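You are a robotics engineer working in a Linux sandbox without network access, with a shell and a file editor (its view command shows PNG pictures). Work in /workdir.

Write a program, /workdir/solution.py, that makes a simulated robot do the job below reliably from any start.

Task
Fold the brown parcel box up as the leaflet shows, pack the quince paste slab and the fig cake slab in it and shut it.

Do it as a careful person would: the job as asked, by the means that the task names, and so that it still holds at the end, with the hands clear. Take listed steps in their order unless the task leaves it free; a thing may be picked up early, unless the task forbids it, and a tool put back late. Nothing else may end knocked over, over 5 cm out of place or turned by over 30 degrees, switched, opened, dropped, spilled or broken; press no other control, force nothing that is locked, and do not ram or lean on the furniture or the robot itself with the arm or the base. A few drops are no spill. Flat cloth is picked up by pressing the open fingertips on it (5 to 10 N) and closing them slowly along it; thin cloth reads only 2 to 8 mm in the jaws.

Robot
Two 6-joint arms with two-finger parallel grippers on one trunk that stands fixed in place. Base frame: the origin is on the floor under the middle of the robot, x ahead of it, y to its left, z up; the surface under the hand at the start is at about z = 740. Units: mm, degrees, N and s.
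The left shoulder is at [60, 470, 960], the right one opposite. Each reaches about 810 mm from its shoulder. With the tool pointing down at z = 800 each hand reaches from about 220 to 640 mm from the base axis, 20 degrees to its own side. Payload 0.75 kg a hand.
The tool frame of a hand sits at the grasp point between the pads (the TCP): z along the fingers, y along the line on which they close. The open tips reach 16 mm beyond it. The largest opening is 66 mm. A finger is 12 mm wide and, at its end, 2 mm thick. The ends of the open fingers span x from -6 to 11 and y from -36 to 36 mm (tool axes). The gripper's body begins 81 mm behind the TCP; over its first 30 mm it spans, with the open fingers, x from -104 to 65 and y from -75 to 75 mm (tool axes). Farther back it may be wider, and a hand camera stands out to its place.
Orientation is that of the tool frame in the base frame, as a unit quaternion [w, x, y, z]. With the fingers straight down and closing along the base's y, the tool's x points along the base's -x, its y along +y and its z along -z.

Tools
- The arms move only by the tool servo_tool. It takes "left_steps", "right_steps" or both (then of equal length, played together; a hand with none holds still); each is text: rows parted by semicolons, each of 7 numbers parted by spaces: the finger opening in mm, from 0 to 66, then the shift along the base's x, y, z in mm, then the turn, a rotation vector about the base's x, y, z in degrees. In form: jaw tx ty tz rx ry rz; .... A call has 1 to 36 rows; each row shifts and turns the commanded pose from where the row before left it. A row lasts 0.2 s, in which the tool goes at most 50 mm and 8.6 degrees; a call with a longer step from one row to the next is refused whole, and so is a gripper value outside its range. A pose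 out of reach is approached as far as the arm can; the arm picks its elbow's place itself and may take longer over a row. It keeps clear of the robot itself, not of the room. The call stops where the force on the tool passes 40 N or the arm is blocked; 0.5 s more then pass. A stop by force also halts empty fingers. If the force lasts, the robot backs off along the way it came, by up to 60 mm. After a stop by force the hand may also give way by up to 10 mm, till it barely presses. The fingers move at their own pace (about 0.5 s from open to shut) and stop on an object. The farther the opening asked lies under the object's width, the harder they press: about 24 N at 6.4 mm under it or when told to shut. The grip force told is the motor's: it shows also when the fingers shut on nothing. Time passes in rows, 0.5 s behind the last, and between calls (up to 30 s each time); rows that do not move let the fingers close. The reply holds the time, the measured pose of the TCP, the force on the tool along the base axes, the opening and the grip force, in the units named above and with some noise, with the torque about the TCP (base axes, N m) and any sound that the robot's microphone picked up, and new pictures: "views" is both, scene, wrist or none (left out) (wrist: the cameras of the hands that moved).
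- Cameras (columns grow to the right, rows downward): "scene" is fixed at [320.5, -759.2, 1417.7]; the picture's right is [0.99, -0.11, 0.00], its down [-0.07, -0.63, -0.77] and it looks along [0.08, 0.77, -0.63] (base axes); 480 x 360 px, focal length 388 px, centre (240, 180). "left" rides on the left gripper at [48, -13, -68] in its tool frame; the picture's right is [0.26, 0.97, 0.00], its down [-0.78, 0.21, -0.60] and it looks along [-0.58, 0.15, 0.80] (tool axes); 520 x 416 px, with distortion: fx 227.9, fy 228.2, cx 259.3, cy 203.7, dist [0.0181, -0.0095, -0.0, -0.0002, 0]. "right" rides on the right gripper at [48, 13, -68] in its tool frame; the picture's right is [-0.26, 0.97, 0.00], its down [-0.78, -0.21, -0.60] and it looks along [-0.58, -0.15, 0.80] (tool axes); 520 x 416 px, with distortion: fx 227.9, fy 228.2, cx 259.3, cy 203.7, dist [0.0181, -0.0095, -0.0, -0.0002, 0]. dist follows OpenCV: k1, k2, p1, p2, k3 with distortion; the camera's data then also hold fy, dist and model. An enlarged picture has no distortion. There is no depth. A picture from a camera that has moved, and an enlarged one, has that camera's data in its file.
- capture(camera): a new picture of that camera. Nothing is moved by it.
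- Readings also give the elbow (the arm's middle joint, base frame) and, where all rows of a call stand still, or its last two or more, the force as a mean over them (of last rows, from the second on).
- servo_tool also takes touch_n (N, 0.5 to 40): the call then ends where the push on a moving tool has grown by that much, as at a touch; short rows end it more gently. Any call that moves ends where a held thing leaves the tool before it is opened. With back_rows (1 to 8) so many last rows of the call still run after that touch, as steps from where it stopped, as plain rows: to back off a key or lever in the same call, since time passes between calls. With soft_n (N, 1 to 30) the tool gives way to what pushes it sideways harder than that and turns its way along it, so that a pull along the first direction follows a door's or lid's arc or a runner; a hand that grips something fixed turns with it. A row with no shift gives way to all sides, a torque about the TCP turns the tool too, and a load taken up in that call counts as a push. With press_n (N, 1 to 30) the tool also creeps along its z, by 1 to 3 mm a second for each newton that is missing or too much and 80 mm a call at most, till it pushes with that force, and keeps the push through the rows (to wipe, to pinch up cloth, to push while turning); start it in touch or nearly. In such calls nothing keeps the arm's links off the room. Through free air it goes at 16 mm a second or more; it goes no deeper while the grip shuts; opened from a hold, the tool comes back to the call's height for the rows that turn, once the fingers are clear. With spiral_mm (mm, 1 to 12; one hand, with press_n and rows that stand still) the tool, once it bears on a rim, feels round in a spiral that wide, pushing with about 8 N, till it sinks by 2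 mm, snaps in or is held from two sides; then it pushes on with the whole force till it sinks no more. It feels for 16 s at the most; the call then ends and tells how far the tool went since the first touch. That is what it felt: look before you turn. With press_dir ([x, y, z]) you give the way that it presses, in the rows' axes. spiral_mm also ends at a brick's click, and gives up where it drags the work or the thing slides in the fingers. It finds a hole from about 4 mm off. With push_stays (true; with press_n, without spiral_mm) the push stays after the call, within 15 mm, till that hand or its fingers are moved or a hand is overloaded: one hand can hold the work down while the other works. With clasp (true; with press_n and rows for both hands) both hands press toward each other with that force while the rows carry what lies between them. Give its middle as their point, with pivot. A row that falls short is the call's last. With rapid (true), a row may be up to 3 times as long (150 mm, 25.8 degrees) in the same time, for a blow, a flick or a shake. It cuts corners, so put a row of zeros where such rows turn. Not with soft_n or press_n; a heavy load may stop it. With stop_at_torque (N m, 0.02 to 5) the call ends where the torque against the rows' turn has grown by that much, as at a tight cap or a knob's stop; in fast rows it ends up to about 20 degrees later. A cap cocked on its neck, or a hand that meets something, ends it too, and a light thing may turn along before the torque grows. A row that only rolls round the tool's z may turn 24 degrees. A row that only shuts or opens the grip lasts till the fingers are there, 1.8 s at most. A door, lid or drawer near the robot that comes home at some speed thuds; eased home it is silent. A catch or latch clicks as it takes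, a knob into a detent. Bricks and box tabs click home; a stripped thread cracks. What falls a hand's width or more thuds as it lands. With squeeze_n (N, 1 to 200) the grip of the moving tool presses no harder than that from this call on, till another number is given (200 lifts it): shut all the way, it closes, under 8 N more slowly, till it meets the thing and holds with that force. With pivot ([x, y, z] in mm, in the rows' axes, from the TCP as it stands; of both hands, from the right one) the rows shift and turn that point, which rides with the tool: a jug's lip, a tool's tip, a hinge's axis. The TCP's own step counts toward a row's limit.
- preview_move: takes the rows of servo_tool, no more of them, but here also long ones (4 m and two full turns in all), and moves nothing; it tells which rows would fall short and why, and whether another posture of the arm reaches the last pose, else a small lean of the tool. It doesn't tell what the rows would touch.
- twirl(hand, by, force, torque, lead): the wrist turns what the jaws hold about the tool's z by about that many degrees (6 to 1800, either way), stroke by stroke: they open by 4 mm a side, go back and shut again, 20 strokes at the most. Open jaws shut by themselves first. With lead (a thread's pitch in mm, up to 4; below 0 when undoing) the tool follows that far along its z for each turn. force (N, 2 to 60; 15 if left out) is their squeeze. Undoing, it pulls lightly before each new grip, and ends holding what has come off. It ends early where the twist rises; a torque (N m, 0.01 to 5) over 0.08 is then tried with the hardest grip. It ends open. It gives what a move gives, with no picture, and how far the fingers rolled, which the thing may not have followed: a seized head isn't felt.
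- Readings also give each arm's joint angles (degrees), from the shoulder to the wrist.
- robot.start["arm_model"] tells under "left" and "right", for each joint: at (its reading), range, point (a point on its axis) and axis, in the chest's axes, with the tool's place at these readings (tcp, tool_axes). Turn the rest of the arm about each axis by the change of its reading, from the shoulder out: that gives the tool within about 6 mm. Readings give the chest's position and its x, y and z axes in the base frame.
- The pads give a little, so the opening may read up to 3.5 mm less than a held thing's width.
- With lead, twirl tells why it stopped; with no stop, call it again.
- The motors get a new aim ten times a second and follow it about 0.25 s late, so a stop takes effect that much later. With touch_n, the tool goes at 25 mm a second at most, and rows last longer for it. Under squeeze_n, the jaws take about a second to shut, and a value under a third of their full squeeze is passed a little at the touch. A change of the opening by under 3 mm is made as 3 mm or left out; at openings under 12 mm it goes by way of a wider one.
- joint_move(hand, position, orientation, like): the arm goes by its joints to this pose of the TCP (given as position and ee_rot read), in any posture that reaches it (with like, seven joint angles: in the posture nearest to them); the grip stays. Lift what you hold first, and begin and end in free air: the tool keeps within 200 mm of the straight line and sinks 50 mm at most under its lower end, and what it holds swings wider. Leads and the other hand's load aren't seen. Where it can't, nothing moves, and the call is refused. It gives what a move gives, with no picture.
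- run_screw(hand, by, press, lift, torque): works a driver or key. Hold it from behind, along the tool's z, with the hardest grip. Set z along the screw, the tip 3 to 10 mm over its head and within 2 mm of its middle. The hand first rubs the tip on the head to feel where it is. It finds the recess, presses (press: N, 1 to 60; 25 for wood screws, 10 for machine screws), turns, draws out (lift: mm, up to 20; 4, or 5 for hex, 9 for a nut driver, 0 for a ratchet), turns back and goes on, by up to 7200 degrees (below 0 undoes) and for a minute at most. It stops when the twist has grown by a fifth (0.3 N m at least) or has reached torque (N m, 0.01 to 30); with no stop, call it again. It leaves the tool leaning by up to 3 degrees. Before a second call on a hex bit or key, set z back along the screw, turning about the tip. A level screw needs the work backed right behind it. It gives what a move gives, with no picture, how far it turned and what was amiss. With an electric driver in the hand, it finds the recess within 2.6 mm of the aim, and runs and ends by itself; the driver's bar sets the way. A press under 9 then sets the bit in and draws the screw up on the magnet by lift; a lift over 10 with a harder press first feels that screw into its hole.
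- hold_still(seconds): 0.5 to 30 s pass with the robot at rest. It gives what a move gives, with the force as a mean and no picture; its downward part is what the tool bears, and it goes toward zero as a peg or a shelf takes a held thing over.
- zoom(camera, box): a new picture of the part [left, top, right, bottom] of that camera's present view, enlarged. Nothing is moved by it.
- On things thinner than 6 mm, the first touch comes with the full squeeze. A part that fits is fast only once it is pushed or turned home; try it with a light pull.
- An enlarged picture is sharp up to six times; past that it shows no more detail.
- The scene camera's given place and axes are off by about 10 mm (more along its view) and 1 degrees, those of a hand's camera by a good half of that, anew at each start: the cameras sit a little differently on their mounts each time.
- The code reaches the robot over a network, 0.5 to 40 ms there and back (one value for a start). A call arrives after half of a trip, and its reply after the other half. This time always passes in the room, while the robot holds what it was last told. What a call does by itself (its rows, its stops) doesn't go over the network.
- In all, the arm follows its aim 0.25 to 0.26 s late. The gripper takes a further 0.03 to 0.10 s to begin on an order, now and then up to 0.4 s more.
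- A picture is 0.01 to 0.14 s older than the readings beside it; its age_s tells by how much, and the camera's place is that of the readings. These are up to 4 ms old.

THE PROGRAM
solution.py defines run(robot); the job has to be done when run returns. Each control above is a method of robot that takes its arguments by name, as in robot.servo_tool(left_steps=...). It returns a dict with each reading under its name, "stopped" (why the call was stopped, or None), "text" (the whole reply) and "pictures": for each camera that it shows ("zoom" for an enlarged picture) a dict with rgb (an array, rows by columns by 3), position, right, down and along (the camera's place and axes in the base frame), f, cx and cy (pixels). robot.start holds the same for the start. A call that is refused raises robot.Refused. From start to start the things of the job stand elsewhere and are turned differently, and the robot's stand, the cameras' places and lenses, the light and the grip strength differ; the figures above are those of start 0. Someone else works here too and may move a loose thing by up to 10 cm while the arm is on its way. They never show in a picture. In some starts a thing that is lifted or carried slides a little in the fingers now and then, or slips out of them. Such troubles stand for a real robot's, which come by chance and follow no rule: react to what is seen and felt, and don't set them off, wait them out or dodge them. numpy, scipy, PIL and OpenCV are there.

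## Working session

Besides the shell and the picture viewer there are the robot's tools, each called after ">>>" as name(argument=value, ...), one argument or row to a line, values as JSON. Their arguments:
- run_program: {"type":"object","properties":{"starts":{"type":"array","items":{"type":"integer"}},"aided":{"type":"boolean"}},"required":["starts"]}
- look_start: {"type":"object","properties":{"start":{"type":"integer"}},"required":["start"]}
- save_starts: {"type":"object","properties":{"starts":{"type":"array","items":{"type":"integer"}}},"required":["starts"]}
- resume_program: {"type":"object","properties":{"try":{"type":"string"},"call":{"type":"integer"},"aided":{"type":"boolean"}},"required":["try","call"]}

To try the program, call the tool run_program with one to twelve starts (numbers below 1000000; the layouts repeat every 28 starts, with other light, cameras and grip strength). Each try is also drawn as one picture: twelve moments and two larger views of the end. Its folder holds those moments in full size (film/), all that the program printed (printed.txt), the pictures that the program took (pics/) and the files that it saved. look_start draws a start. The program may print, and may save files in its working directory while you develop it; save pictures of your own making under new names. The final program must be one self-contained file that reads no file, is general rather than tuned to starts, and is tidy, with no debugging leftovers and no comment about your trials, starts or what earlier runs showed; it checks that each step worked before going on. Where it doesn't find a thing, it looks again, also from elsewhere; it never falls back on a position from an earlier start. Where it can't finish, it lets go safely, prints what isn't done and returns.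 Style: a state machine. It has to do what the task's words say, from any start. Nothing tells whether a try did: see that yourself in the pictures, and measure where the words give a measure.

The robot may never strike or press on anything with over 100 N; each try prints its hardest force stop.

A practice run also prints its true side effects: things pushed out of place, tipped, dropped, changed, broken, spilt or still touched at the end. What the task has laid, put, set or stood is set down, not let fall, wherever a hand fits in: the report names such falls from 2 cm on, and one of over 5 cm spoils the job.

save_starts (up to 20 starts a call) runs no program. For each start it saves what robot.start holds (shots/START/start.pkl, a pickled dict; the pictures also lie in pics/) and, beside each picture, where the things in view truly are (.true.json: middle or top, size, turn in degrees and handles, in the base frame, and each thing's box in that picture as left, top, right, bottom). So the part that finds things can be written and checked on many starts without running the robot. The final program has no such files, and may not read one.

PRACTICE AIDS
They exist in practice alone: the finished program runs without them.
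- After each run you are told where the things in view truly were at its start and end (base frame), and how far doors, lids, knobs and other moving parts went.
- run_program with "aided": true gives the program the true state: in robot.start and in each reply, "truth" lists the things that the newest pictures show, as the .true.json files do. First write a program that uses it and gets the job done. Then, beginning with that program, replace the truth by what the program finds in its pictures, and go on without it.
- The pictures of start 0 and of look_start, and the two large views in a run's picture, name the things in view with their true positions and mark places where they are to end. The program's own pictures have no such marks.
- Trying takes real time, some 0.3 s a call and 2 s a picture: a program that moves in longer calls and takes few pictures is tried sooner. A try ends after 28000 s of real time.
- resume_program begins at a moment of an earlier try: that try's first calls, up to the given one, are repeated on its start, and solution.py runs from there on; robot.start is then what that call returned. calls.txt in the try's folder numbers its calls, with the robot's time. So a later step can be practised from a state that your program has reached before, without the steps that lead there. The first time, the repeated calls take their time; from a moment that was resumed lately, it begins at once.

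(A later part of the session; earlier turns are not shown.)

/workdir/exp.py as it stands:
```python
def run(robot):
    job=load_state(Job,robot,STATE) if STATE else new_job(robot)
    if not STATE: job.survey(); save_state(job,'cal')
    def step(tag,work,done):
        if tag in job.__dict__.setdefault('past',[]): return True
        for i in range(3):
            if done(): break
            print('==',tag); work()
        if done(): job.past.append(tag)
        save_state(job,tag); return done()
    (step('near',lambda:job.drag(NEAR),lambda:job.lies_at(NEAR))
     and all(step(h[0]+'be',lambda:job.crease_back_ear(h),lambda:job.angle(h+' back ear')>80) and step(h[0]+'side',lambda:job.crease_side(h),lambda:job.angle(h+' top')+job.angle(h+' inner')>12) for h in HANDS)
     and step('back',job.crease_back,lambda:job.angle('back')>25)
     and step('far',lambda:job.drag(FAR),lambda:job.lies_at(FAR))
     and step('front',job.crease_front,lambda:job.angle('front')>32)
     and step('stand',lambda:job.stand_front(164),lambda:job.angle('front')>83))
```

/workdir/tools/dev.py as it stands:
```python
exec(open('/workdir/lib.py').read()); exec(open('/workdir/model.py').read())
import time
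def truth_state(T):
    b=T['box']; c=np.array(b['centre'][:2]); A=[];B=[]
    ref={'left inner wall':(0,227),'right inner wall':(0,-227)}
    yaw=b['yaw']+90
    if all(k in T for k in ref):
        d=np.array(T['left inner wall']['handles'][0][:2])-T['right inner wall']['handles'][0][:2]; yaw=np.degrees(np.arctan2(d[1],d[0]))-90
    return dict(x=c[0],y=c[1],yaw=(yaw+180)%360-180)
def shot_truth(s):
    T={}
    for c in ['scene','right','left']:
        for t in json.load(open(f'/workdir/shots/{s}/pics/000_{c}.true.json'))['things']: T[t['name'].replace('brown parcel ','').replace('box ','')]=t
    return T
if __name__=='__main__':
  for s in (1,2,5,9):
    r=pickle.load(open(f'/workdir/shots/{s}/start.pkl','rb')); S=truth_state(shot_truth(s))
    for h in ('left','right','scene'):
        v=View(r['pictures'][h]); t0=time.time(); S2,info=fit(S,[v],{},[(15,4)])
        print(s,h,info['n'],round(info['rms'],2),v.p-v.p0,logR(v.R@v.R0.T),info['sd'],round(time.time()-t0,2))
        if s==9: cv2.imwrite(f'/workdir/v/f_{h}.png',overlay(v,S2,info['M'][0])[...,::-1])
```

```bash
cd /workdir && wc -l src/*.py exp.py tools/*.py && cat src/a_math.py src/b_box.py
```

```text
   57 src/a_math.py
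   80 src/b_box.py
  194 src/c_vision.py
  211 src/d_arms.py
   89 src/dev.py
  155 src/e_work.py
  117 src/f_job.py
   16 exp.py
   12 tools/build.py
   89 tools/check.py
   21 tools/dev.py
   47 tools/dry.py
    8 tools/env.py
   15 tools/fric.py
   24 tools/geom.py
   13 tools/mosaic.py
   13 tools/posture.py
   16 tools/sheet.py
   16 tools/summ.py
   14 tools/t.py
 1207 total
import re

import cv2
import numpy as np
from scipy.spatial.transform import Rotation

TABLE = 740.0
HANDS = ('left', 'right')
SIDE = {'left': 1, 'right': -1}
TIP = np.array([3.5, 0.0, 16.5])  # middle of the fingertips' ends, from the TCP, in tool axes
UP = np.array([0.0, 0.0, 1.0])


def unit(v):
    v = np.asarray(v, float)
    return v / np.linalg.norm(v)


def sind(a):
    return np.sin(np.radians(a))


def cosd(a):
    return np.cos(np.radians(a))


def rotv(v):
    """Rotation matrix of a rotation vector in degrees."""
    return cv2.Rodrigues(np.radians(np.asarray(v, float)))[0]


def log_rot(R):
    """Rotation vector, in degrees, of a rotation matrix."""
    return np.degrees(Rotation.from_matrix(R).as_rotvec())


def quat_rot(q):
    return Rotation.from_quat([q[1], q[2], q[3], q[0]]).as_matrix()


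def frame(z, x=None, y=None):
    """Tool axes with the given z, and x or y as near as can be to the one given."""
    z = unit(z)
    if x is not None:
        x = unit(np.asarray(x, float) - z * np.dot(x, z))
        y = np.cross(z, x)
    else:
        y = unit(np.asarray(y, float) - z * np.dot(y, z))
        x = np.cross(y, z)
    return np.column_stack([x, y, z])


def nearest_rotation(M):
    U, _, V = np.linalg.svd(M)
    return U @ V


# ---------------------------------------------------------------- the box
# Box axes: origin under the middle of the floor panel, u toward the lid, v to the left, z up.
# A box state is a dict of x, y, yaw and the angle of each crease (0 is flat).

def mirrored(points):
    return list(points) + [(u, -v) for u, v in points[::-1]]


def cut_blank():
    """Panel name -> (parent, point on its crease, crease axis, outline on the flat blank)."""
    panels = {
        'base': (None, None, None, mirrored([(-56.5, 98.2), (56.5, 98.2)])),
        'front': ('base', (-56.5, 0), (0, 1),
                  mirrored([(-111, 3), (-114, 8), (-121.4, 10.8), (-121.4, 95), (-56.5, 95)])),
        'back': ('base', (56.5, 0), (0, -1), mirrored([(56.5, 95), (121.6, 95)])),
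        'lid': ('back', (121.6, 0), (0, -1), mirrored([(121.6, 87.6), (231.6, 87.6)])),
        'flap': ('lid', (231.4, 0), (0, -1),
                 mirrored([(231.6, 82.5), (272.4, 82.4), (282.1, 79.7), (288.3, 72.1), (290.4, 61.7)])),
    }
    ear = [(59.6, 95), (59.8, 143.5), (63.3, 146.9), (103.8, 146.8), (117.6, 122.3), (119.3, 95)]
    outer = [(-57, 98.2), (-58.3, 102), (-58.3, 163.3), (58.3, 163.3), (58.3, 102), (57, 98.2)]
    top = [(-54, 163.3), (-53.7, 170.1), (53.7, 170.1), (54, 163.3)]
    half = [(-53.7, 170.1), (-50.9, 231.8), (-40.4, 231.8), (-39, 234.6), (-20.8, 234.6), (-19.4, 231.8)]
    inner = half + [(-u, v) for u, v in half[::-1]]
    wing = [(124.4, 87.6), (126.1, 98.2), (131.1, 109.1), (140.6, 120.6), (153.8, 131.8), (170.9, 142.6),
            (205.4, 142.8), (224.9, 87.6)]
    for side, s in SIDE.items():
        for name, parent, crease, points in (
                ('outer', 'base', 98.2, outer), ('top', side + ' outer', 163.3, top),
                ('inner', side + ' top', 170.1, inner), ('front ear', 'front', 95, [(-u, v) for u, v in ear[::-1]]),
                ('back ear', 'back', 95, ear), ('wing', 'lid', 87.2, wing)):
            panels[f'{side} {name}'] = (parent, (0, s * crease), (s, 0), [(u, s * v) for u, v in points[::s]])
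    return panels


PANELS = cut_blank()
NAMES = list(PANELS)
CARD = 3.0


def placed(box):
    """Panel name -> (R, t), which carries a point of the flat blank to its place in the room."""
    out = {}
    for name, (parent, at, axis, _) in PANELS.items():
        if parent is None:
            out[name] = (rotv([0, 0, box['yaw']]), np.array([box['x'], box['y'], TABLE]))
        else:
            R, t = out[parent]
            Q = rotv(np.array([*axis, 0.0]) * box.get(name, 0))
            pivot = np.array([*at, CARD / 2])
            out[name] = (R @ Q, t + R @ (pivot - Q @ pivot))
    return out


def edge_samples(step=5.0):
    rows = []
    for i, name in enumerate(NAMES):
        points = np.array(PANELS[name][3], float)
        for a, b in zip(points, np.roll(points, -1, 0)):
            n = int(round(np.linalg.norm(b - a) / step))
            rows += [(i, *(a + (b - a) * (j + 0.5) / n), *unit(b - a)) for j in range(n)]
    rows = np.array(rows)
    return rows[:, 0].astype(int), rows[:, 1:3], rows[:, 3:5]


EDGE_PANEL, EDGE_AT, EDGE_DIR = edge_samples()


def to_room(places, panel, points):
    R = np.array([places[n][0] for n in NAMES])[panel]
    t = np.array([places[n][1] for n in NAMES])[panel]
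    return np.einsum('nij,nj->ni', R, points) + t


def outline(places, name, z):
    points = np.array(PANELS[name][3], float)
    R, t = places[name]
    return np.c_[points, np.full(len(points), z)] @ R.T + t
```

```bash
cd /workdir && cat src/d_arms.py src/e_work.py
```

```text
# ---------------------------------------------------------------- moving

JOINTS = [0, 1, 3, 4, 5, 6]
DEAD_BAND = np.array([0.22, 0.9, 0.45, 0.12, 0.2, 0.15])  # degrees that friction keeps each joint behind its aim
STIFFNESS = np.array([2200, 3200, 5000, 1200, 5000, 300.0])  # N mm for each degree off the aim


class Hitch(Exception):
    """A step could not be carried through."""


class Arm:
    """Kinematics of one arm from the robot's own model."""

    def __init__(self, model, chest):
        self.at = np.array(model['at'])[JOINTS]
        self.range = np.array(model['range'])[JOINTS]
        self.points = np.array(model['point'])[JOINTS] + chest
        self.axes = np.array([unit(model['axis'][i]) for i in JOINTS])
        self.tcp = np.array(model['tcp']) + chest
        self.tool = nearest_rotation(np.array(model['tool_axes']).T)

    def forward(self, q, jacobian=False):
        R, t, axes, points = np.eye(3), np.zeros(3), [], []
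        for axis, point, turn in zip(self.axes, self.points, q - self.at):
            axes.append(R @ axis)
            points.append(R @ point + t)
            Q = rotv(axis * turn)
            R, t = R @ Q, R @ (point - Q @ point) + t
        p, R = R @ self.tcp + t, R @ self.tool
        if not jacobian:
            return p, R
        return p, R, np.hstack([np.radians(np.cross(axes, p - np.array(points))), axes]).T

    def inverse(self, p, R, q):
        weight = np.array([1, 1, 1, 3, 3, 3.0])
        for _ in range(60):
            now, axes, J = self.forward(q, True)
            error = np.r_[p - now, log_rot(R @ axes.T)] * weight
            if np.linalg.norm(error) < 0.02:
                break
            J = J * weight[:, None]
            step = np.linalg.solve(J.T @ J + 0.01 * np.eye(6), J.T @ error)
            q = np.clip(q + step * min(1, 15 / np.abs(step).max()), self.range[:, 0], self.range[:, 1])
        return q, np.linalg.norm(error)


class Hand:
    """One hand. Poses are those of the point midway between the fingertips, corrected by the calibration:
    tip and axes are where it is, aim and R where it was last sent."""

    def __init__(self, name, start):
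        self.name = name
        self.arm = Arm(start['arm_model'][name], np.array(start['chest position'], float))
        self.offset, self.mount = np.zeros(6), np.zeros(6)
        self.lag = np.zeros(6)
        self.jaw = min(66, round(start[name + '_opening']))
        self.read(start)
        self.sync()

    def read(self, reply):
        self.told = (np.array(reply[self.name + '_position'], float), quat_rot(reply[self.name + '_ee_rot']))
        self.joints = self.arm.inverse(*self.told, np.array(reply[self.name + '_joint angles'])[JOINTS])[0]
        p, self.axes = self.arm.forward(self.joints + self.offset)
        self.tip = p + self.axes @ TIP
        self.force = np.array(reply[self.name + '_ft_force'])
        self.opening = reply[self.name + '_opening']

    def sync(self):
        """Take the place where the hand has come to rest as its aim."""
        self.q, self.aim, self.R = self.joints, self.tip, self.axes
        self.push = np.zeros(3)
        self.command = self.arm.forward(self.q + self.lag)

    def path(self, way, mm, deg):
        """Cut way points (tip, axes, jaw, push; None keeps the last) into steps of at most mm, deg and 3 N."""
        last, steps = (self.aim, self.R, self.jaw, self.push), []
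        for point in way:
            p, R, _, force = last
            last = q, Q, jaw, push = [old if new is None else new for old, new in zip(last, (*point, None, None, None))]
            turn = log_rot(Q @ R.T)
            n = int(np.ceil(max(1, np.linalg.norm(q - p) / mm, np.linalg.norm(turn) / deg, np.linalg.norm(push - force) / 3)))
            steps += [(p + (q - p) * i / n, rotv(turn * i / n) @ R, jaw, force + (push - force) * i / n)
                      for i in range(1, n + 1)]
        return steps

    def rows(self, steps):
        """Servo rows for the steps. Each joint is led by as much as it gives under the push that the fingertips are
        to exert, and by its dead band in the way that it last turned."""
        rows = []
        for tip, R, jaw, push in steps:
            q, miss = self.arm.inverse(tip - R @ TIP, R, self.q + self.offset)
            J = self.arm.forward(q, True)[2]
            lead = (np.degrees(J[:3].T @ push) + J[3:].T @ np.cross(R @ TIP, push)) / STIFFNESS
            q = q - self.offset
            watch(self, q, miss, tip)  # DEV
            self.lag = np.clip(self.lag + (q - self.q) * DEAD_BAND / 0.08, -DEAD_BAND, DEAD_BAND)
            p, Q = self.arm.forward(q + lead + self.lag)
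            shift, turn = p - self.command[0], log_rot(Q @ self.command[1].T)
            part = 1 / max(1, np.linalg.norm(shift) / 49, np.linalg.norm(turn) / 8.5)
            rows.append(' '.join(f'{value:.3f}' for value in (jaw, *(part * shift), *(part * turn))))
            self.command = (self.command[0] + part * shift, rotv(part * turn) @ self.command[1])
            self.q, self.aim, self.R, self.jaw, self.push = q, tip, R, jaw, push
        return ';'.join(rows)

    def camera_pose(self, view, offset, mount):
        p, R = self.arm.forward(view.joints + offset)
        return R @ rotv(mount[3:]) @ view.in_tool[0], p + R @ (view.in_tool[1] + mount[:3])


class Rig:
    """Both hands and the cameras."""

    def __init__(self, robot):
        self.robot = robot
        self.reply = robot.start
        self.hands = {name: Hand(name, robot.start) for name in HANDS}
        self.first_scene, self.scene_shift = robot.start['pictures']['scene'], np.zeros(6)

    def take(self, reply):
        self.reply = reply
        for hand in self.hands.values():
            hand.read(reply)

    def move(self, ways, mm=30, deg=6, free=False, **options):
        """Run way points for one or both hands. Card that slides out from between the fingers ends a call; the way
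        is then taken up again. Any other stop is a hitch."""
        paths = {name: self.hands[name].path(way, mm, deg) for name, way in ways.items()}
        count = max(len(path) for path in paths.values())
        for path in paths.values():
            path += [path[-1]] * (count - len(path))
        done = 0
        while done < count:
            rows = {name + '_steps': self.hands[name].rows(path[done:done + 36]) for name, path in paths.items()}
            self.take(self.robot.servo_tool(**rows, **options))
            remark(self)  # DEV
            stop = self.reply['stopped']
            if not stop:
                done += 36
                continue
            self.take(self.robot.hold_still(seconds=0.5))
            for hand in self.hands.values():
                hand.lag = np.zeros(6)
                hand.sync()
            row = re.search(r'row (\d+)', stop)
            if 'left the tool' not in stop or not row:
                raise Hitch(stop)
            done += max(1, int(row.group(1)) - 1)
        if free:
            for name in paths:
                self.hands[name].sync()

    def view(self, camera, picture=None):
        """A view from that camera, placed by the calibration."""
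        if picture is None:
            reply = self.robot.capture(camera=camera)
            note_truth(reply)  # DEV
            picture = reply['pictures'][camera]
        view = View(picture, camera)
        if camera in HANDS:
            hand = self.hands[camera]
            p, R = hand.told
            view.joints, view.in_tool = hand.joints, (R.T @ view.R, R.T @ (view.p - p))
            view.R, view.p = hand.camera_pose(view, hand.offset, hand.mount)
        else:
            view.R, view.p = rotv(self.scene_shift[3:]) @ view.R, view.p + self.scene_shift[:3]
        return view

    def close_view(self, point, radius):
        """An enlarged view from the scene camera of the room round a point."""
        whole = self.view('scene', self.first_scene)
        size = np.array(whole.rgb.shape[1::-1])
        centre, depth = whole.project(point)
        half = np.minimum(radius * whole.f / depth * np.array([1, 0.75]), size / 2)
        centre = np.clip(centre, half, size - half)
        reply = self.robot.zoom(camera='scene', box=[int(value) for value in (*(centre - half), *(centre + half))])
        note_truth(reply)  # DEV
        return self.view('scene', reply['pictures']['zoom'])

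    def calibrate(self, box, views):
        """Find joint offsets, camera mounts and the blank's place from views already matched to the blank.

        Returns the blank's place and the worst view's median misfit in pixels."""
        arm_sigma = [1, 0.5, 0.5, 2, 2, 2] + [6] * 3 + [0.5] * 3
        sigma = np.array([50, 50, 20] + arm_sigma * 2 + [12] * 3 + [1] * 3)

        def state(x):
            return {'x': box['x'] + x[0], 'y': box['y'] + x[1], 'yaw': box['yaw'] + x[2]}

        def misfits(x):
            places, out = placed(state(x)), []
            for v in views:
                if v.camera in HANDS:
                    own = x[3 + 12 * HANDS.index(v.camera):]
                    pose = self.hands[v.camera].camera_pose(v, own[:6], own[6:12])
                else:
                    pose = rotv(x[30:33]) @ v.told[0], v.told[1] + x[27:30]
                out.append(v.misfit(places, v.matches, pose))
            return out

        x = np.zeros(len(sigma))
        for width in (8, 2, 0.8):
            x, _ = robust_step(lambda x: np.concatenate(misfits(x)), x, sigma, width)
        for i, hand in enumerate(self.hands.values()):
            hand.offset, hand.mount = x[3 + 12 * i:][:6], x[9 + 12 * i:][:6]
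            hand.read(self.reply)
            hand.sync()
        self.scene_shift = x[27:33]
        return state(x), max(np.median(np.abs(m)) for m in misfits(x))


# ---------------------------------------------------------------- working on card

STILL = (None,)
SLACK = np.zeros(3)
OTHER = {'left': 'right', 'right': 'left'}
CLEAR = 250  # fingertips this high over the table pass over everything


def lean(hand, toward_u=0.0, outward=0.0, spin=0.0):
    """Tool axes pointing down, the wrist leaning ahead and to its own side; at spin 0 the camera faces the robot."""
    s = SIDE[hand]
    back = np.array([sind(toward_u), s * sind(outward), np.sqrt(1 - sind(toward_u) ** 2 - sind(outward) ** 2)])
    return frame(-back, x=[-cosd(spin), s * sind(spin), 0])


def astride(inward, R, jaw=66):
    """From the outer fingertip to the middle between the tips."""
    return jaw / 2 * np.sign(R[:, 1] @ inward) * R[:, 1]


def sprung_back(peak):
    """The angle at which a crease rests after it was bent to the peak."""
    return 0.57 * (peak - 14)


class Fold:
    """A panel that turns up from the table about a level crease, which yields at that moment (N mm)."""

    def __init__(self, crease, inward, length, moment):
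        self.crease, self.inward, self.length, self.moment = crease, inward, length, moment

    def directions(self, angle):
        """Away from the crease, and the way the panel turns."""
        return sind(angle) * UP - cosd(angle) * self.inward, cosd(angle) * UP + sind(angle) * self.inward

    def at(self, angle, radius=None, side=0):
        """Point in the panel (side 0) or on its outer face (side 1), at its edge unless a radius is given."""
        radial, onward = self.directions(angle)
        return self.crease + (self.length if radius is None else radius) * radial - side * CARD / 2 * onward

    def push(self, angle, turning, pressing):
        """Push at the edge; its parts round the crease and toward it are shares of what makes the crease yield."""
        radial, onward = self.directions(angle)
        return self.moment / self.length * (turning * onward - pressing * radial)


class Bench:
    """The rig, the box as it was last seen, and the moves that all the steps of the job are made of."""

    def __init__(self, robot):
        self.rig = Rig(robot)
        self.hands = self.rig.hands
        self.box = None

    @property
    def axes(self):
        return rotv([0, 0, self.box['yaw']])

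    def at(self, u, v, z):
        return self.axes @ [u, v, z] + [self.box['x'], self.box['y'], TABLE]

    def angle(self, name):
        return self.box.get(name, 0)

    def on_panel(self, name, u, v, z, **angles):
        """Room place of a point of the flat blank, and the panel's turn, with some creases at other angles."""
        R, t = placed({**self.box, **angles})[name]
        return R @ [u, v, z] + t, R

    def lean(self, name, *angles):
        return self.axes @ lean(name, *angles)

    def look(self, *moved, hands=HANDS):
        """Update the box from new pictures; moved names the creases that may be far from their last angles."""
        views = [self.rig.view(name) for name in hands] + [self.rig.close_view(self.at(50, 0, 50), 330)]
        self.box, spread, count = track_box(self.box, views, moved)
        report(self, views, spread, count)  # DEV

    def way_to(self, name, tip, R, jaw, height=110):
        """Way points up to a height over the table, across, and down to a pose; a long spin goes the way the wrist can."""
        hand = self.hands[name]
        start, end = (np.r_[p[:2], max(p[2], TABLE + height)] for p in (hand.aim, tip))
        first, last = ((np.degrees(np.arctan2(SIDE[name] * Q[1, 0], -Q[0, 0])) + 125) % 360 - 125 for Q in (hand.R, R))
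        middle = [((start + end) / 2, lean(name, 0, 10, (first + last) / 2))] if abs(last - first) > 120 else []
        return [(start, None, None, SLACK), *middle, (end, R, jaw), (tip,), STILL]

    def travel(self, name, tip, R, jaw, height=110):
        self.rig.move({name: self.way_to(name, tip, R, jaw, height)}, mm=40, deg=8, free=True, squeeze_n=200)

    def stand_back(self, names=HANDS):
        """Take the hands up and away to where their cameras see the whole box."""
        ways = {}
        for name in names:
            hand = self.hands[name]
            post = np.array([self.box['x'] - 30, self.box['y'] + SIDE[name] * 190, TABLE + CLEAR])
            ways[name] = [(hand.tip, None, None, SLACK), (hand.tip + 15 * UP,)] if hand.tip[2] < TABLE + CLEAR - 20 else []
            rise = self.way_to(name, post, lean(name, 0, 0, 10), 66, CLEAR)
            ways[name] += rise + [STILL]
        self.rig.move(ways, mm=40, deg=8, free=True, squeeze_n=200)

    def hold(self, name, u, v, R, force=17, height=110):
        """Pin the card to the table with the shut fingertips."""
        spot = self.at(u, v, CARD + 0.5)
        self.travel(name, spot + 14 * UP, R, 0, height)
        self.rig.move({name: [(spot, R), (None, None, None, -force * UP), STILL]}, mm=5)

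    def work(self, name, way, mm=9, deg=6, **options):
        """Run way points that push on the card. If the other hand pins it, that one meets the level part of the push."""
        path, other = self.hands[name].path(way, mm, deg), self.hands[OTHER[name]]
        ways = {name: path}
        if other.push[2] < -1:
            ways[other.name] = [(None, None, None, np.r_[-0.8 * push[:2], other.push[2]]) for *_, push in path]
        self.rig.move(ways, mm + 1, deg + 1, **options)

    def scoop(self, name, fold, R, peak=46):
        """Give a flat panel a first bend: the outer finger lands beside its edge, presses on the edge and lifts it."""
        hand, shift = self.hands[name], astride(fold.inward, R) + (5 * abs(R[2, 0]) + 0.7 - CARD / 2) * UP

        def ramp(height):
            return fold.at(0) + shift - (4.5 + 1.2 * height) * fold.inward + height * UP

        self.travel(name, ramp(14), R, 66)
        self.rig.move({name: [(ramp(7), R), STILL]}, mm=5, free=True)
        self.rig.move({name: [(ramp(1.5), R), STILL]}, mm=5, free=True)
        self.rig.move({name: [(ramp(0), R), (fold.at(0) + shift,)]}, mm=2)
        print('   down', self.axes.T @ (hand.tip - hand.aim))  # DEV
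        way = [(fold.at(a) + shift, R, 66, fold.push(a, min(1, a / 8), 1.8)) for a in (0, 2, 4, 8, *range(16, peak + 1, 6))]
        self.work(name, way)
        peek(self, name, 'scooped')  # DEV
        rest = fold.at(sprung_back(peak)) + shift
        self.work(name, [(rest, R, 66, SLACK), (rest - 8 * fold.inward + 10 * UP,)])

    def fold_over(self, name, fold, R, rest, peak, depth=15):
        """Get the outer finger under a bent panel's edge, push the panel round to the peak and ease it back."""
        along, end = R[:, 2], max(rest, sprung_back(peak))
        flush = np.degrees(np.arctan2(-along[2], along @ fold.inward))
        first = min(depth, (fold.at(rest, side=1)[2] - TABLE - 4) / -along[2] - 5 * abs(R[2, 0]))

        def place(a, load=0.0, gap=0.0, height=0.0):
            deep = np.interp(a, [rest + 15, max(flush, rest + 16)], [first, depth])
            finger = fold.at(a, side=1) + deep * along if a < flush else fold.at(a, fold.length - deep, 1)
            jaw = np.interp(a, [35, 75], [66, 32])
            return finger + astride(fold.inward, R, jaw) - gap * fold.inward + height * UP, R, jaw, fold.push(a, load, load / 2)

        if np.linalg.norm(self.hands[name].aim - place(rest)[0]) > 45:
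            self.travel(name, *place(rest, 0, 11, 30)[:3])
        self.rig.move({name: [place(rest, 0, 11, 8), STILL]}, free=True)
        way = [place(rest, 0, 11), place(rest)]
        way += [place(a, min(1, (a - rest) / (0.75 * rest + 14))) for a in (*np.arange(rest + 6, peak - 4, 8), peak)]
        self.work(name, way + [STILL], squeeze_n=10)
        peek(self, name, 'peak')  # DEV
        way = [place(a, (a - end) / (peak - end)) for a in np.linspace(peak, end, 7)[1:]]
        self.work(name, way + [place(end, 0, 8, 20), place(end, 0, 14, 50), STILL], mm=15)
```

```bash
cd /workdir && cat src/f_job.py src/dev.py exp.py
```

```text
# ---------------------------------------------------------------- the steps of the job

SURVEY = (((-50, 150, 250), (0, 0, 0)), ((-10, 150, 150), (0, 20, 0)), ((50, 160, 120), (20, 38, 0)),
          ((30, 150, 120), (10, 25, 50)), ((60, 150, 140), (0, 0, 95)), ((60, 150, 150), (-22, 0, 45)),
          ((0, 150, 150), (0, 10, -40)), ((-30, 190, CLEAR), (0, 0, 10)))
NEAR, FAR = 305, 378  # x of the box: flat it must stay clear of the leaflet, later its front must clear the robot


class Job(Bench):
    def survey(self):
        """Look at the flat blank from several sides and calibrate the arms and cameras on it."""
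        rig = self.rig
        views = [rig.view(c, rig.reply['pictures'][c]) for c in (*HANDS, 'scene')]
        box = search_blank(views)
        box, _, _ = fit_box(box, views, {'x': 30, 'y': 30, 'yaw': 5}, [(12, 2.5)] * 3, (30, 24, 16, 10))
        self.box, kept = box, []
        for (dx, dy, z), angles in SURVEY:
            rig.move({h: [(np.array([box['x'] + dx, box['y'] + SIDE[h] * dy, TABLE + z]), lean(h, *angles), 66), STILL, STILL]
                      for h in HANDS}, mm=40, deg=7.5, free=True, views='wrist')
            kept += [rig.view(h, rig.reply['pictures'][h]) for h in HANDS]
        kept.append(rig.close_view(self.at(50, 0, 50), 330))
        counts = [fit_box(box, [v], {}, [(15, 4)], (36, 30, 24, 16, 10, 6, 4, 3))[2] for v in kept]
        self.box, worst = rig.calibrate(box, [v for v, n in zip(kept, counts) if n > 60])
        print(counts, 'worst', worst)  # DEV
        self.look()

    def lies_at(self, x):
        return abs(self.box['x'] - x) < 7 and abs(self.box['y']) < 12 and abs(self.box['yaw']) < 3

    def drag(self, x):
        """Slide the blank under both hands till it lies straight ahead of the robot."""
        start, goal = dict(self.box), {'x': x, 'y': 0, 'yaw': 0}
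        u = np.clip(122 * np.tan(np.radians(start['yaw'])), -42, 42)

        def spot(name, z):
            return self.at(SIDE[name] * u, SIDE[name] * (122 - abs(u) / 2), z), lean(name, 0, 3, 15), 0

        self.rig.move({h: self.way_to(h, *spot(h, 18)) for h in HANDS}, mm=40, deg=8, free=True, squeeze_n=200)
        ways = {h: [spot(h, CARD + 0.5), (None, None, None, -7 * UP), STILL] for h in HANDS}
        ends = {h: spot(h, 0)[0] for h in HANDS}
        for part in np.linspace(0, 1, 9)[1:]:
            self.box = {**start, **{key: start[key] + part * (goal[key] - start[key]) for key in goal}}
            for h in HANDS:
                pull = spot(h, 0)[0] - ends[h]
                ways[h].append((*spot(h, CARD + 0.5), 2 * pull / max(np.linalg.norm(pull), 1) - 7 * UP))
                ends[h] = spot(h, 0)[0]
        self.rig.move({h: way + [STILL] for h, way in ways.items()}, mm=6)
        self.stand_back()
        self.look()

    def crease_back_ear(self, name):
        """Fold a back ear flat onto the back wall, so that it springs back to stand upright."""
        s, ear = SIDE[name], name + ' back ear'
        self.hold(OTHER[name], 84, -s * 35, self.lean(OTHER[name], 0, 28, 0))
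        fold = Fold(self.at(84, s * 95, CARD / 2), self.axes @ [0, -s, 0], 52, 160)
        if self.angle(ear) < 14:
            self.scoop(name, fold, self.lean(name, 0, 8, 0), 52)
        self.fold_over(name, fold, self.lean(name, 0, 25, 0), max(20, self.angle(ear)), 169)
        self.stand_back()
        self.look(ear)

    def crease_side(self, name):
        """Break the crease at the top of a side wall, which lifts the side's free edge off the table."""
        s = SIDE[name]
        self.hold(OTHER[name], -8, s * 30, self.lean(OTHER[name], 0, 20, 0))
        self.scoop(name, Fold(self.at(-8, s * 165, CARD / 2), self.axes @ [0, -s, 0], 66.8, 230), self.lean(name, 0, 8, 0), 52)
        self.stand_back()
        self.look(name + ' top')

    def ear_grip(self, name, angle, tilt, spin):
        """Pose that pinches a back ear near its tip, with the back wall at that angle."""
        tip, _ = self.on_panel(f'{name} back ear', 76, SIDE[name] * 133, CARD / 2, back=angle)
        return tip, self.lean(name, tilt, 0, spin)

    def crease_back(self):
        """Turn the back wall up by both its ears and let it spring back part of the way."""
        start, peak = self.angle('back'), 80

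        def grips(angle, load=0.0, away=0.0):
            poses = {h: self.ear_grip(h, angle, max(-48, 18 - 1.05 * angle), 0) for h in HANDS}
            return {h: (tip - away * R[:, 2], R, None, -load * UP) for h, (tip, R) in poses.items()}

        self.rig.move({h: self.way_to(h, *grips(start, 0, 45)[h][:2], 36, 130) for h in HANDS}, mm=40, deg=8, free=True, squeeze_n=200)
        self.rig.move({h: [grips(start)[h], STILL] for h in HANDS}, mm=15)
        self.rig.move({h: [(None, None, 0), STILL] for h in HANDS}, squeeze_n=200)
        peek(self, 'left', 'pinched')  # DEV
        self.box.update({h + ' back ear': 90 for h in HANDS})
        up = [grips(a, np.interp(a, [start, start + 8, peak], [0, 2.5, 5])) for a in np.linspace(start, peak, 17)[1:]]
        self.rig.move({h: [step[h] for step in up] + [STILL] for h in HANDS})
        peek(self, 'left', 'raised')  # DEV
        rest = sprung_back(peak)
        down = [grips(a, np.interp(a, [rest, peak], [0, 5])) for a in np.linspace(peak, rest, 8)[1:]]
        self.rig.move({h: [step[h] for step in down] + [(None, None, 36), STILL, STILL, grips(rest, 0, 70)[h]] for h in HANDS})
        self.stand_back()
        self.look('back')

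    def front_fold(self, v):
        return Fold(self.at(-56.5, v, CARD / 2), self.axes @ [1, 0, 0], 64.9, 480)

    def crease_front(self):
        """Lift the front wall off the table and push it nearly upright."""
        self.hold('right', -25, 0, self.lean('right', 18, 24, -90), height=140)
        fold, R = self.front_fold(22), self.lean('left', -6, 18, 90)
        if self.angle('front') < 14:
            self.scoop('left', fold, R)
        self.fold_over('left', fold, R, max(18, self.angle('front')), 80)
        self.stand_back()
        self.look('front')

    def stand_front(self, peak):
        """Fold the front wall down over the floor, so far that it springs back to stand upright."""
        self.hold('right', 33, -15, self.lean('right', 4, 15, -90), 19, 140)
        self.fold_over('left', self.front_fold(35), self.lean('left', -12, 22, 90), self.angle('front'), peak)
        self.stand_back()
        self.look('front')


import pickle, base64, sys
np.set_printoptions(precision=1,suppress=True,linewidth=220)
TRUTH={}; FRESH={}
RENAME={'front wall':'front','back wall':'back','tuck flap':'flap'}
def tname(n):
    n=n.replace('brown parcel box ','').replace('brown parcel ','').replace('lid wing','wing').replace('wall top','top').replace('outer wall','outer').replace('inner wall','inner')
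    return RENAME.get(n,n)
def note_truth(reply):
    d={tname(t['name']):t for t in reply.get('truth',[])}; FRESH.update(d); TRUTH.update(d)
def short(n): return ''.join(w[0] for w in n.split()) if ' ' in n else n
def truth_line():
    if 'box' not in TRUTH: return ''
    b=TRUTH['box']; s=f"T[{b['centre'][0]:.0f},{b['centre'][1]:.0f},{b['centre'][2]:.0f} y{b['yaw']+90:.0f} t{b['tilt']:.0f}] "+' '.join(f"{short(n)}={t['now']:.0f}" for n,t in sorted(FRESH.items()) if 'now' in t and abs(t['now'])>1.5)
    FRESH.clear(); return s
def true_box():
    b=TRUTH['box']; return {'x':b['centre'][0],'y':b['centre'][1],'yaw':b['yaw']+90,**{n:t['now'] for n,t in TRUTH.items() if 'now' in t}}
WARNED={}; LOG=[]
def watch(hand,q,miss,tip):
    if miss>1: kind='REACH'
    elif np.abs(q-hand.q).max()>25 or abs(q[4])<11: kind='SINGULAR'
    else: return
    if not WARNED.get((kind,hand.name)): print(kind,hand.name,tip,round(miss,1),q.round(0))
    WARNED[kind,hand.name]=True
def remark(rig):
    WARNED.clear(); note_truth(rig.reply)
    LOG.append({n:(h.joints,h.q+h.lag,h.force,np.array(rig.reply[n+'_torque']),h.lag) for n,h in rig.hands.items()})
    known=('t','text','pictures','stopped','truth','arm_model','chest position','chest axes','stops so far')
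    own=('position','ee_rot','ft_force','torque','opening','gripper_force','joint angles','elbow','still pressing with','mean force')
    extra=[f'{k}={v}' for k,v in rig.reply.items() if k not in known and k.split('_',1)[-1] not in own and not k.startswith('stop') and 'joints allow' not in k]
    low=rig.reply['text'].lower()
    if any(w in low for w in('click','sound','heard','thud','microph')): extra.append('SOUND '+' '.join(l for l in low.split('\n') if any(w in l for w in('click','sound','heard','thud','microph'))))
    if extra or rig.reply['stopped']: print('NOTE',(rig.reply['stopped'] or '')[:90],[e[:150] for e in extra])
def overlay(v,S,k=2):
    im=cv2.resize(v.rgb,None,fx=k,fy=k,interpolation=cv2.INTER_CUBIC); T=placed(S)
    for n in NAMES:
        xy,z=v.project(outline(T,n,3))
        if z.min()>10: cv2.polylines(im,[np.round(((xy+.5)*k-.5)*8).astype(np.int32)],True,(0,255,0),1,cv2.LINE_AA,3)
    if hasattr(v,'matches'):
        for p in v.matches[2]: cv2.circle(im,tuple(np.round((p+.5)*k-.5).astype(int)),1,(255,0,255),-1)
    return im
class Counted:
    """Counts the robot calls, so that a saved state can be paired with a call number."""
    def __init__(s,robot,n=0): s._r=robot; s.n=n
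    def __getattr__(s,k):
        a=getattr(s._r,k)
        if k in('start','Refused'): return a
        def f(*x,**kw):
            s.n+=1; return a(*x,**kw)
        return f
def save_state(job,tag):
    rig=job.rig; r,rep=rig.robot,rig.reply; rig.robot=None; rig.reply=None
    d={k:v for k,v in job.__dict__.items() if k not in('rig','hands','robot')}
    hands={n:{k:v for k,v in h.__dict__.items() if k!='arm'} for n,h in rig.hands.items()}
    arms={n:h.arm.__dict__ for n,h in rig.hands.items()}
    pickle.dump((d,hands,arms,{k:v for k,v in rig.__dict__.items() if k not in('hands','robot','reply')},dict(TRUTH),r.n),open(f'state_{r.n}_{tag}.pkl','wb'))
    rig.robot,rig.reply=r,rep
def load_state(cls,robot,blob):
    d,hands,arms,rigd,T,n=pickle.loads(base64.b64decode(blob)); TRUTH.update(T)
    job=cls.__new__(cls); job.__dict__.update(d); rig=Rig.__new__(Rig); rig.__dict__.update(rigd); rig.robot=Counted(robot,n); rig.reply=robot.start; rig.hands={}
    for name in HANDS:
        h=Hand.__new__(Hand); h.push,h.lead=np.zeros(3),np.zeros(6); h.__dict__.update(hands[name]); h.arm=Arm.__new__(Arm); h.arm.__dict__.update(arms[name]); rig.hands[name]=h
    job.rig=rig; job.hands=rig.hands
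    for h in rig.hands.values(): h.read(robot.start)
    return job

def snap(job,tag='',w=230,at=None):
    rig=job.rig
    if not hasattr(rig,'cam'):
        v=rig.view('scene'); rig.cam=(v.R,v.p,v.f,v.centre)
    R,p,f,c=rig.cam; l=((np.array([job.box['x']+20,job.box['y'],790.]) if at is None else at)-p)@R; u,v=c+f*l[:2]/l[2]; k=w*f/l[2]
    r=rig.robot.zoom(camera='scene',box=[int(max(0,u-k)),int(max(0,v-.75*k)),int(min(480,u+k)),int(min(360,v+.75*k))]); note_truth(r)
    print(f"#{rig.robot.n} {tag}",truth_line(),' '.join(f"{n[0]}:e{h.tip-h.aim}F{h.force.round(0)}" for n,h in job.hands.items() if np.abs(h.tip-h.aim).max()>0.01))
def peek(job,name,tag=''):
    job.rig.view(name); h=job.hands[name]; print(f'#{job.rig.robot.n}',tag,job.axes.T@(h.tip-h.aim),h.force.round(0),h.opening,truth_line())
def closeup(job,name,at,w=30,tag=''):
    rig=job.rig; v=rig.view(name); (u,w_),z=v.project(np.array(at)); k=w*v.f/z
    r=rig.robot.zoom(camera=name,box=[int(max(0,u-k)),int(max(0,w_-.8*k)),int(min(520,u+k)),int(min(416,w_+.8*k))]); note_truth(r)
    print(f'#{rig.robot.n} zoom',tag,truth_line())
def report(job,views,spread,count):
    T=true_box() if 'box' in TRUTH else {}; b=job.box
    def one(k):
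        t=f'/{T[k]:.1f}' if k in T and (k in FRESH or k in('x','y','yaw')) else ''
        return f"{short(k)}={b[k]:.1f}{t}"+(f'~{spread[k]:.0f}' if spread[k]>1.5 else '')
    extra=' '.join(f"{short(n)}:{t['now']:.0f}" for n,t in sorted(FRESH.items()) if 'now' in t and abs(t['now'])>3 and n not in spread)
    print(f'  look#{job.rig.robot.n}',count,' '.join(one(k) for k in spread),extra); FRESH.clear()
    ims=[cv2.resize(overlay(v,b),(800,640 if v.camera in HANDS else 600),interpolation=cv2.INTER_AREA) for v in views]
    cv2.imwrite(f'o{job.rig.robot.n:03d}.jpg',np.hstack([np.pad(i,((0,640-len(i)),(0,0),(0,0))) for i in ims])[...,::-1])
def new_job(robot):
    note_truth(robot.start); return Job(Counted(robot))
def run(robot):
    job=load_state(Job,robot,STATE) if STATE else new_job(robot)
    if not STATE: job.survey(); save_state(job,'cal')
    def step(tag,work,done):
        if tag in job.__dict__.setdefault('past',[]): return True
        for i in range(3):
            if done(): break
            print('==',tag); work()
        if done(): job.past.append(tag)
        save_state(job,tag); return done()
    (step('near',lambda:job.drag(NEAR),lambda:job.lies_at(NEAR))
     and all(step(h[0]+'be',lambda:job.crease_back_ear(h),lambda:job.angle(h+' back ear')>80) and step(h[0]+'side',lambda:job.crease_side(h),lambda:job.angle(h+' top')+job.angle(h+' inner')>12) for h in HANDS)
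     and step('back',job.crease_back,lambda:job.angle('back')>25)
     and step('far',lambda:job.drag(FAR),lambda:job.lies_at(FAR))
     and step('front',job.crease_front,lambda:job.angle('front')>32)
     and step('stand',lambda:job.stand_front(164),lambda:job.angle('front')>83))
```

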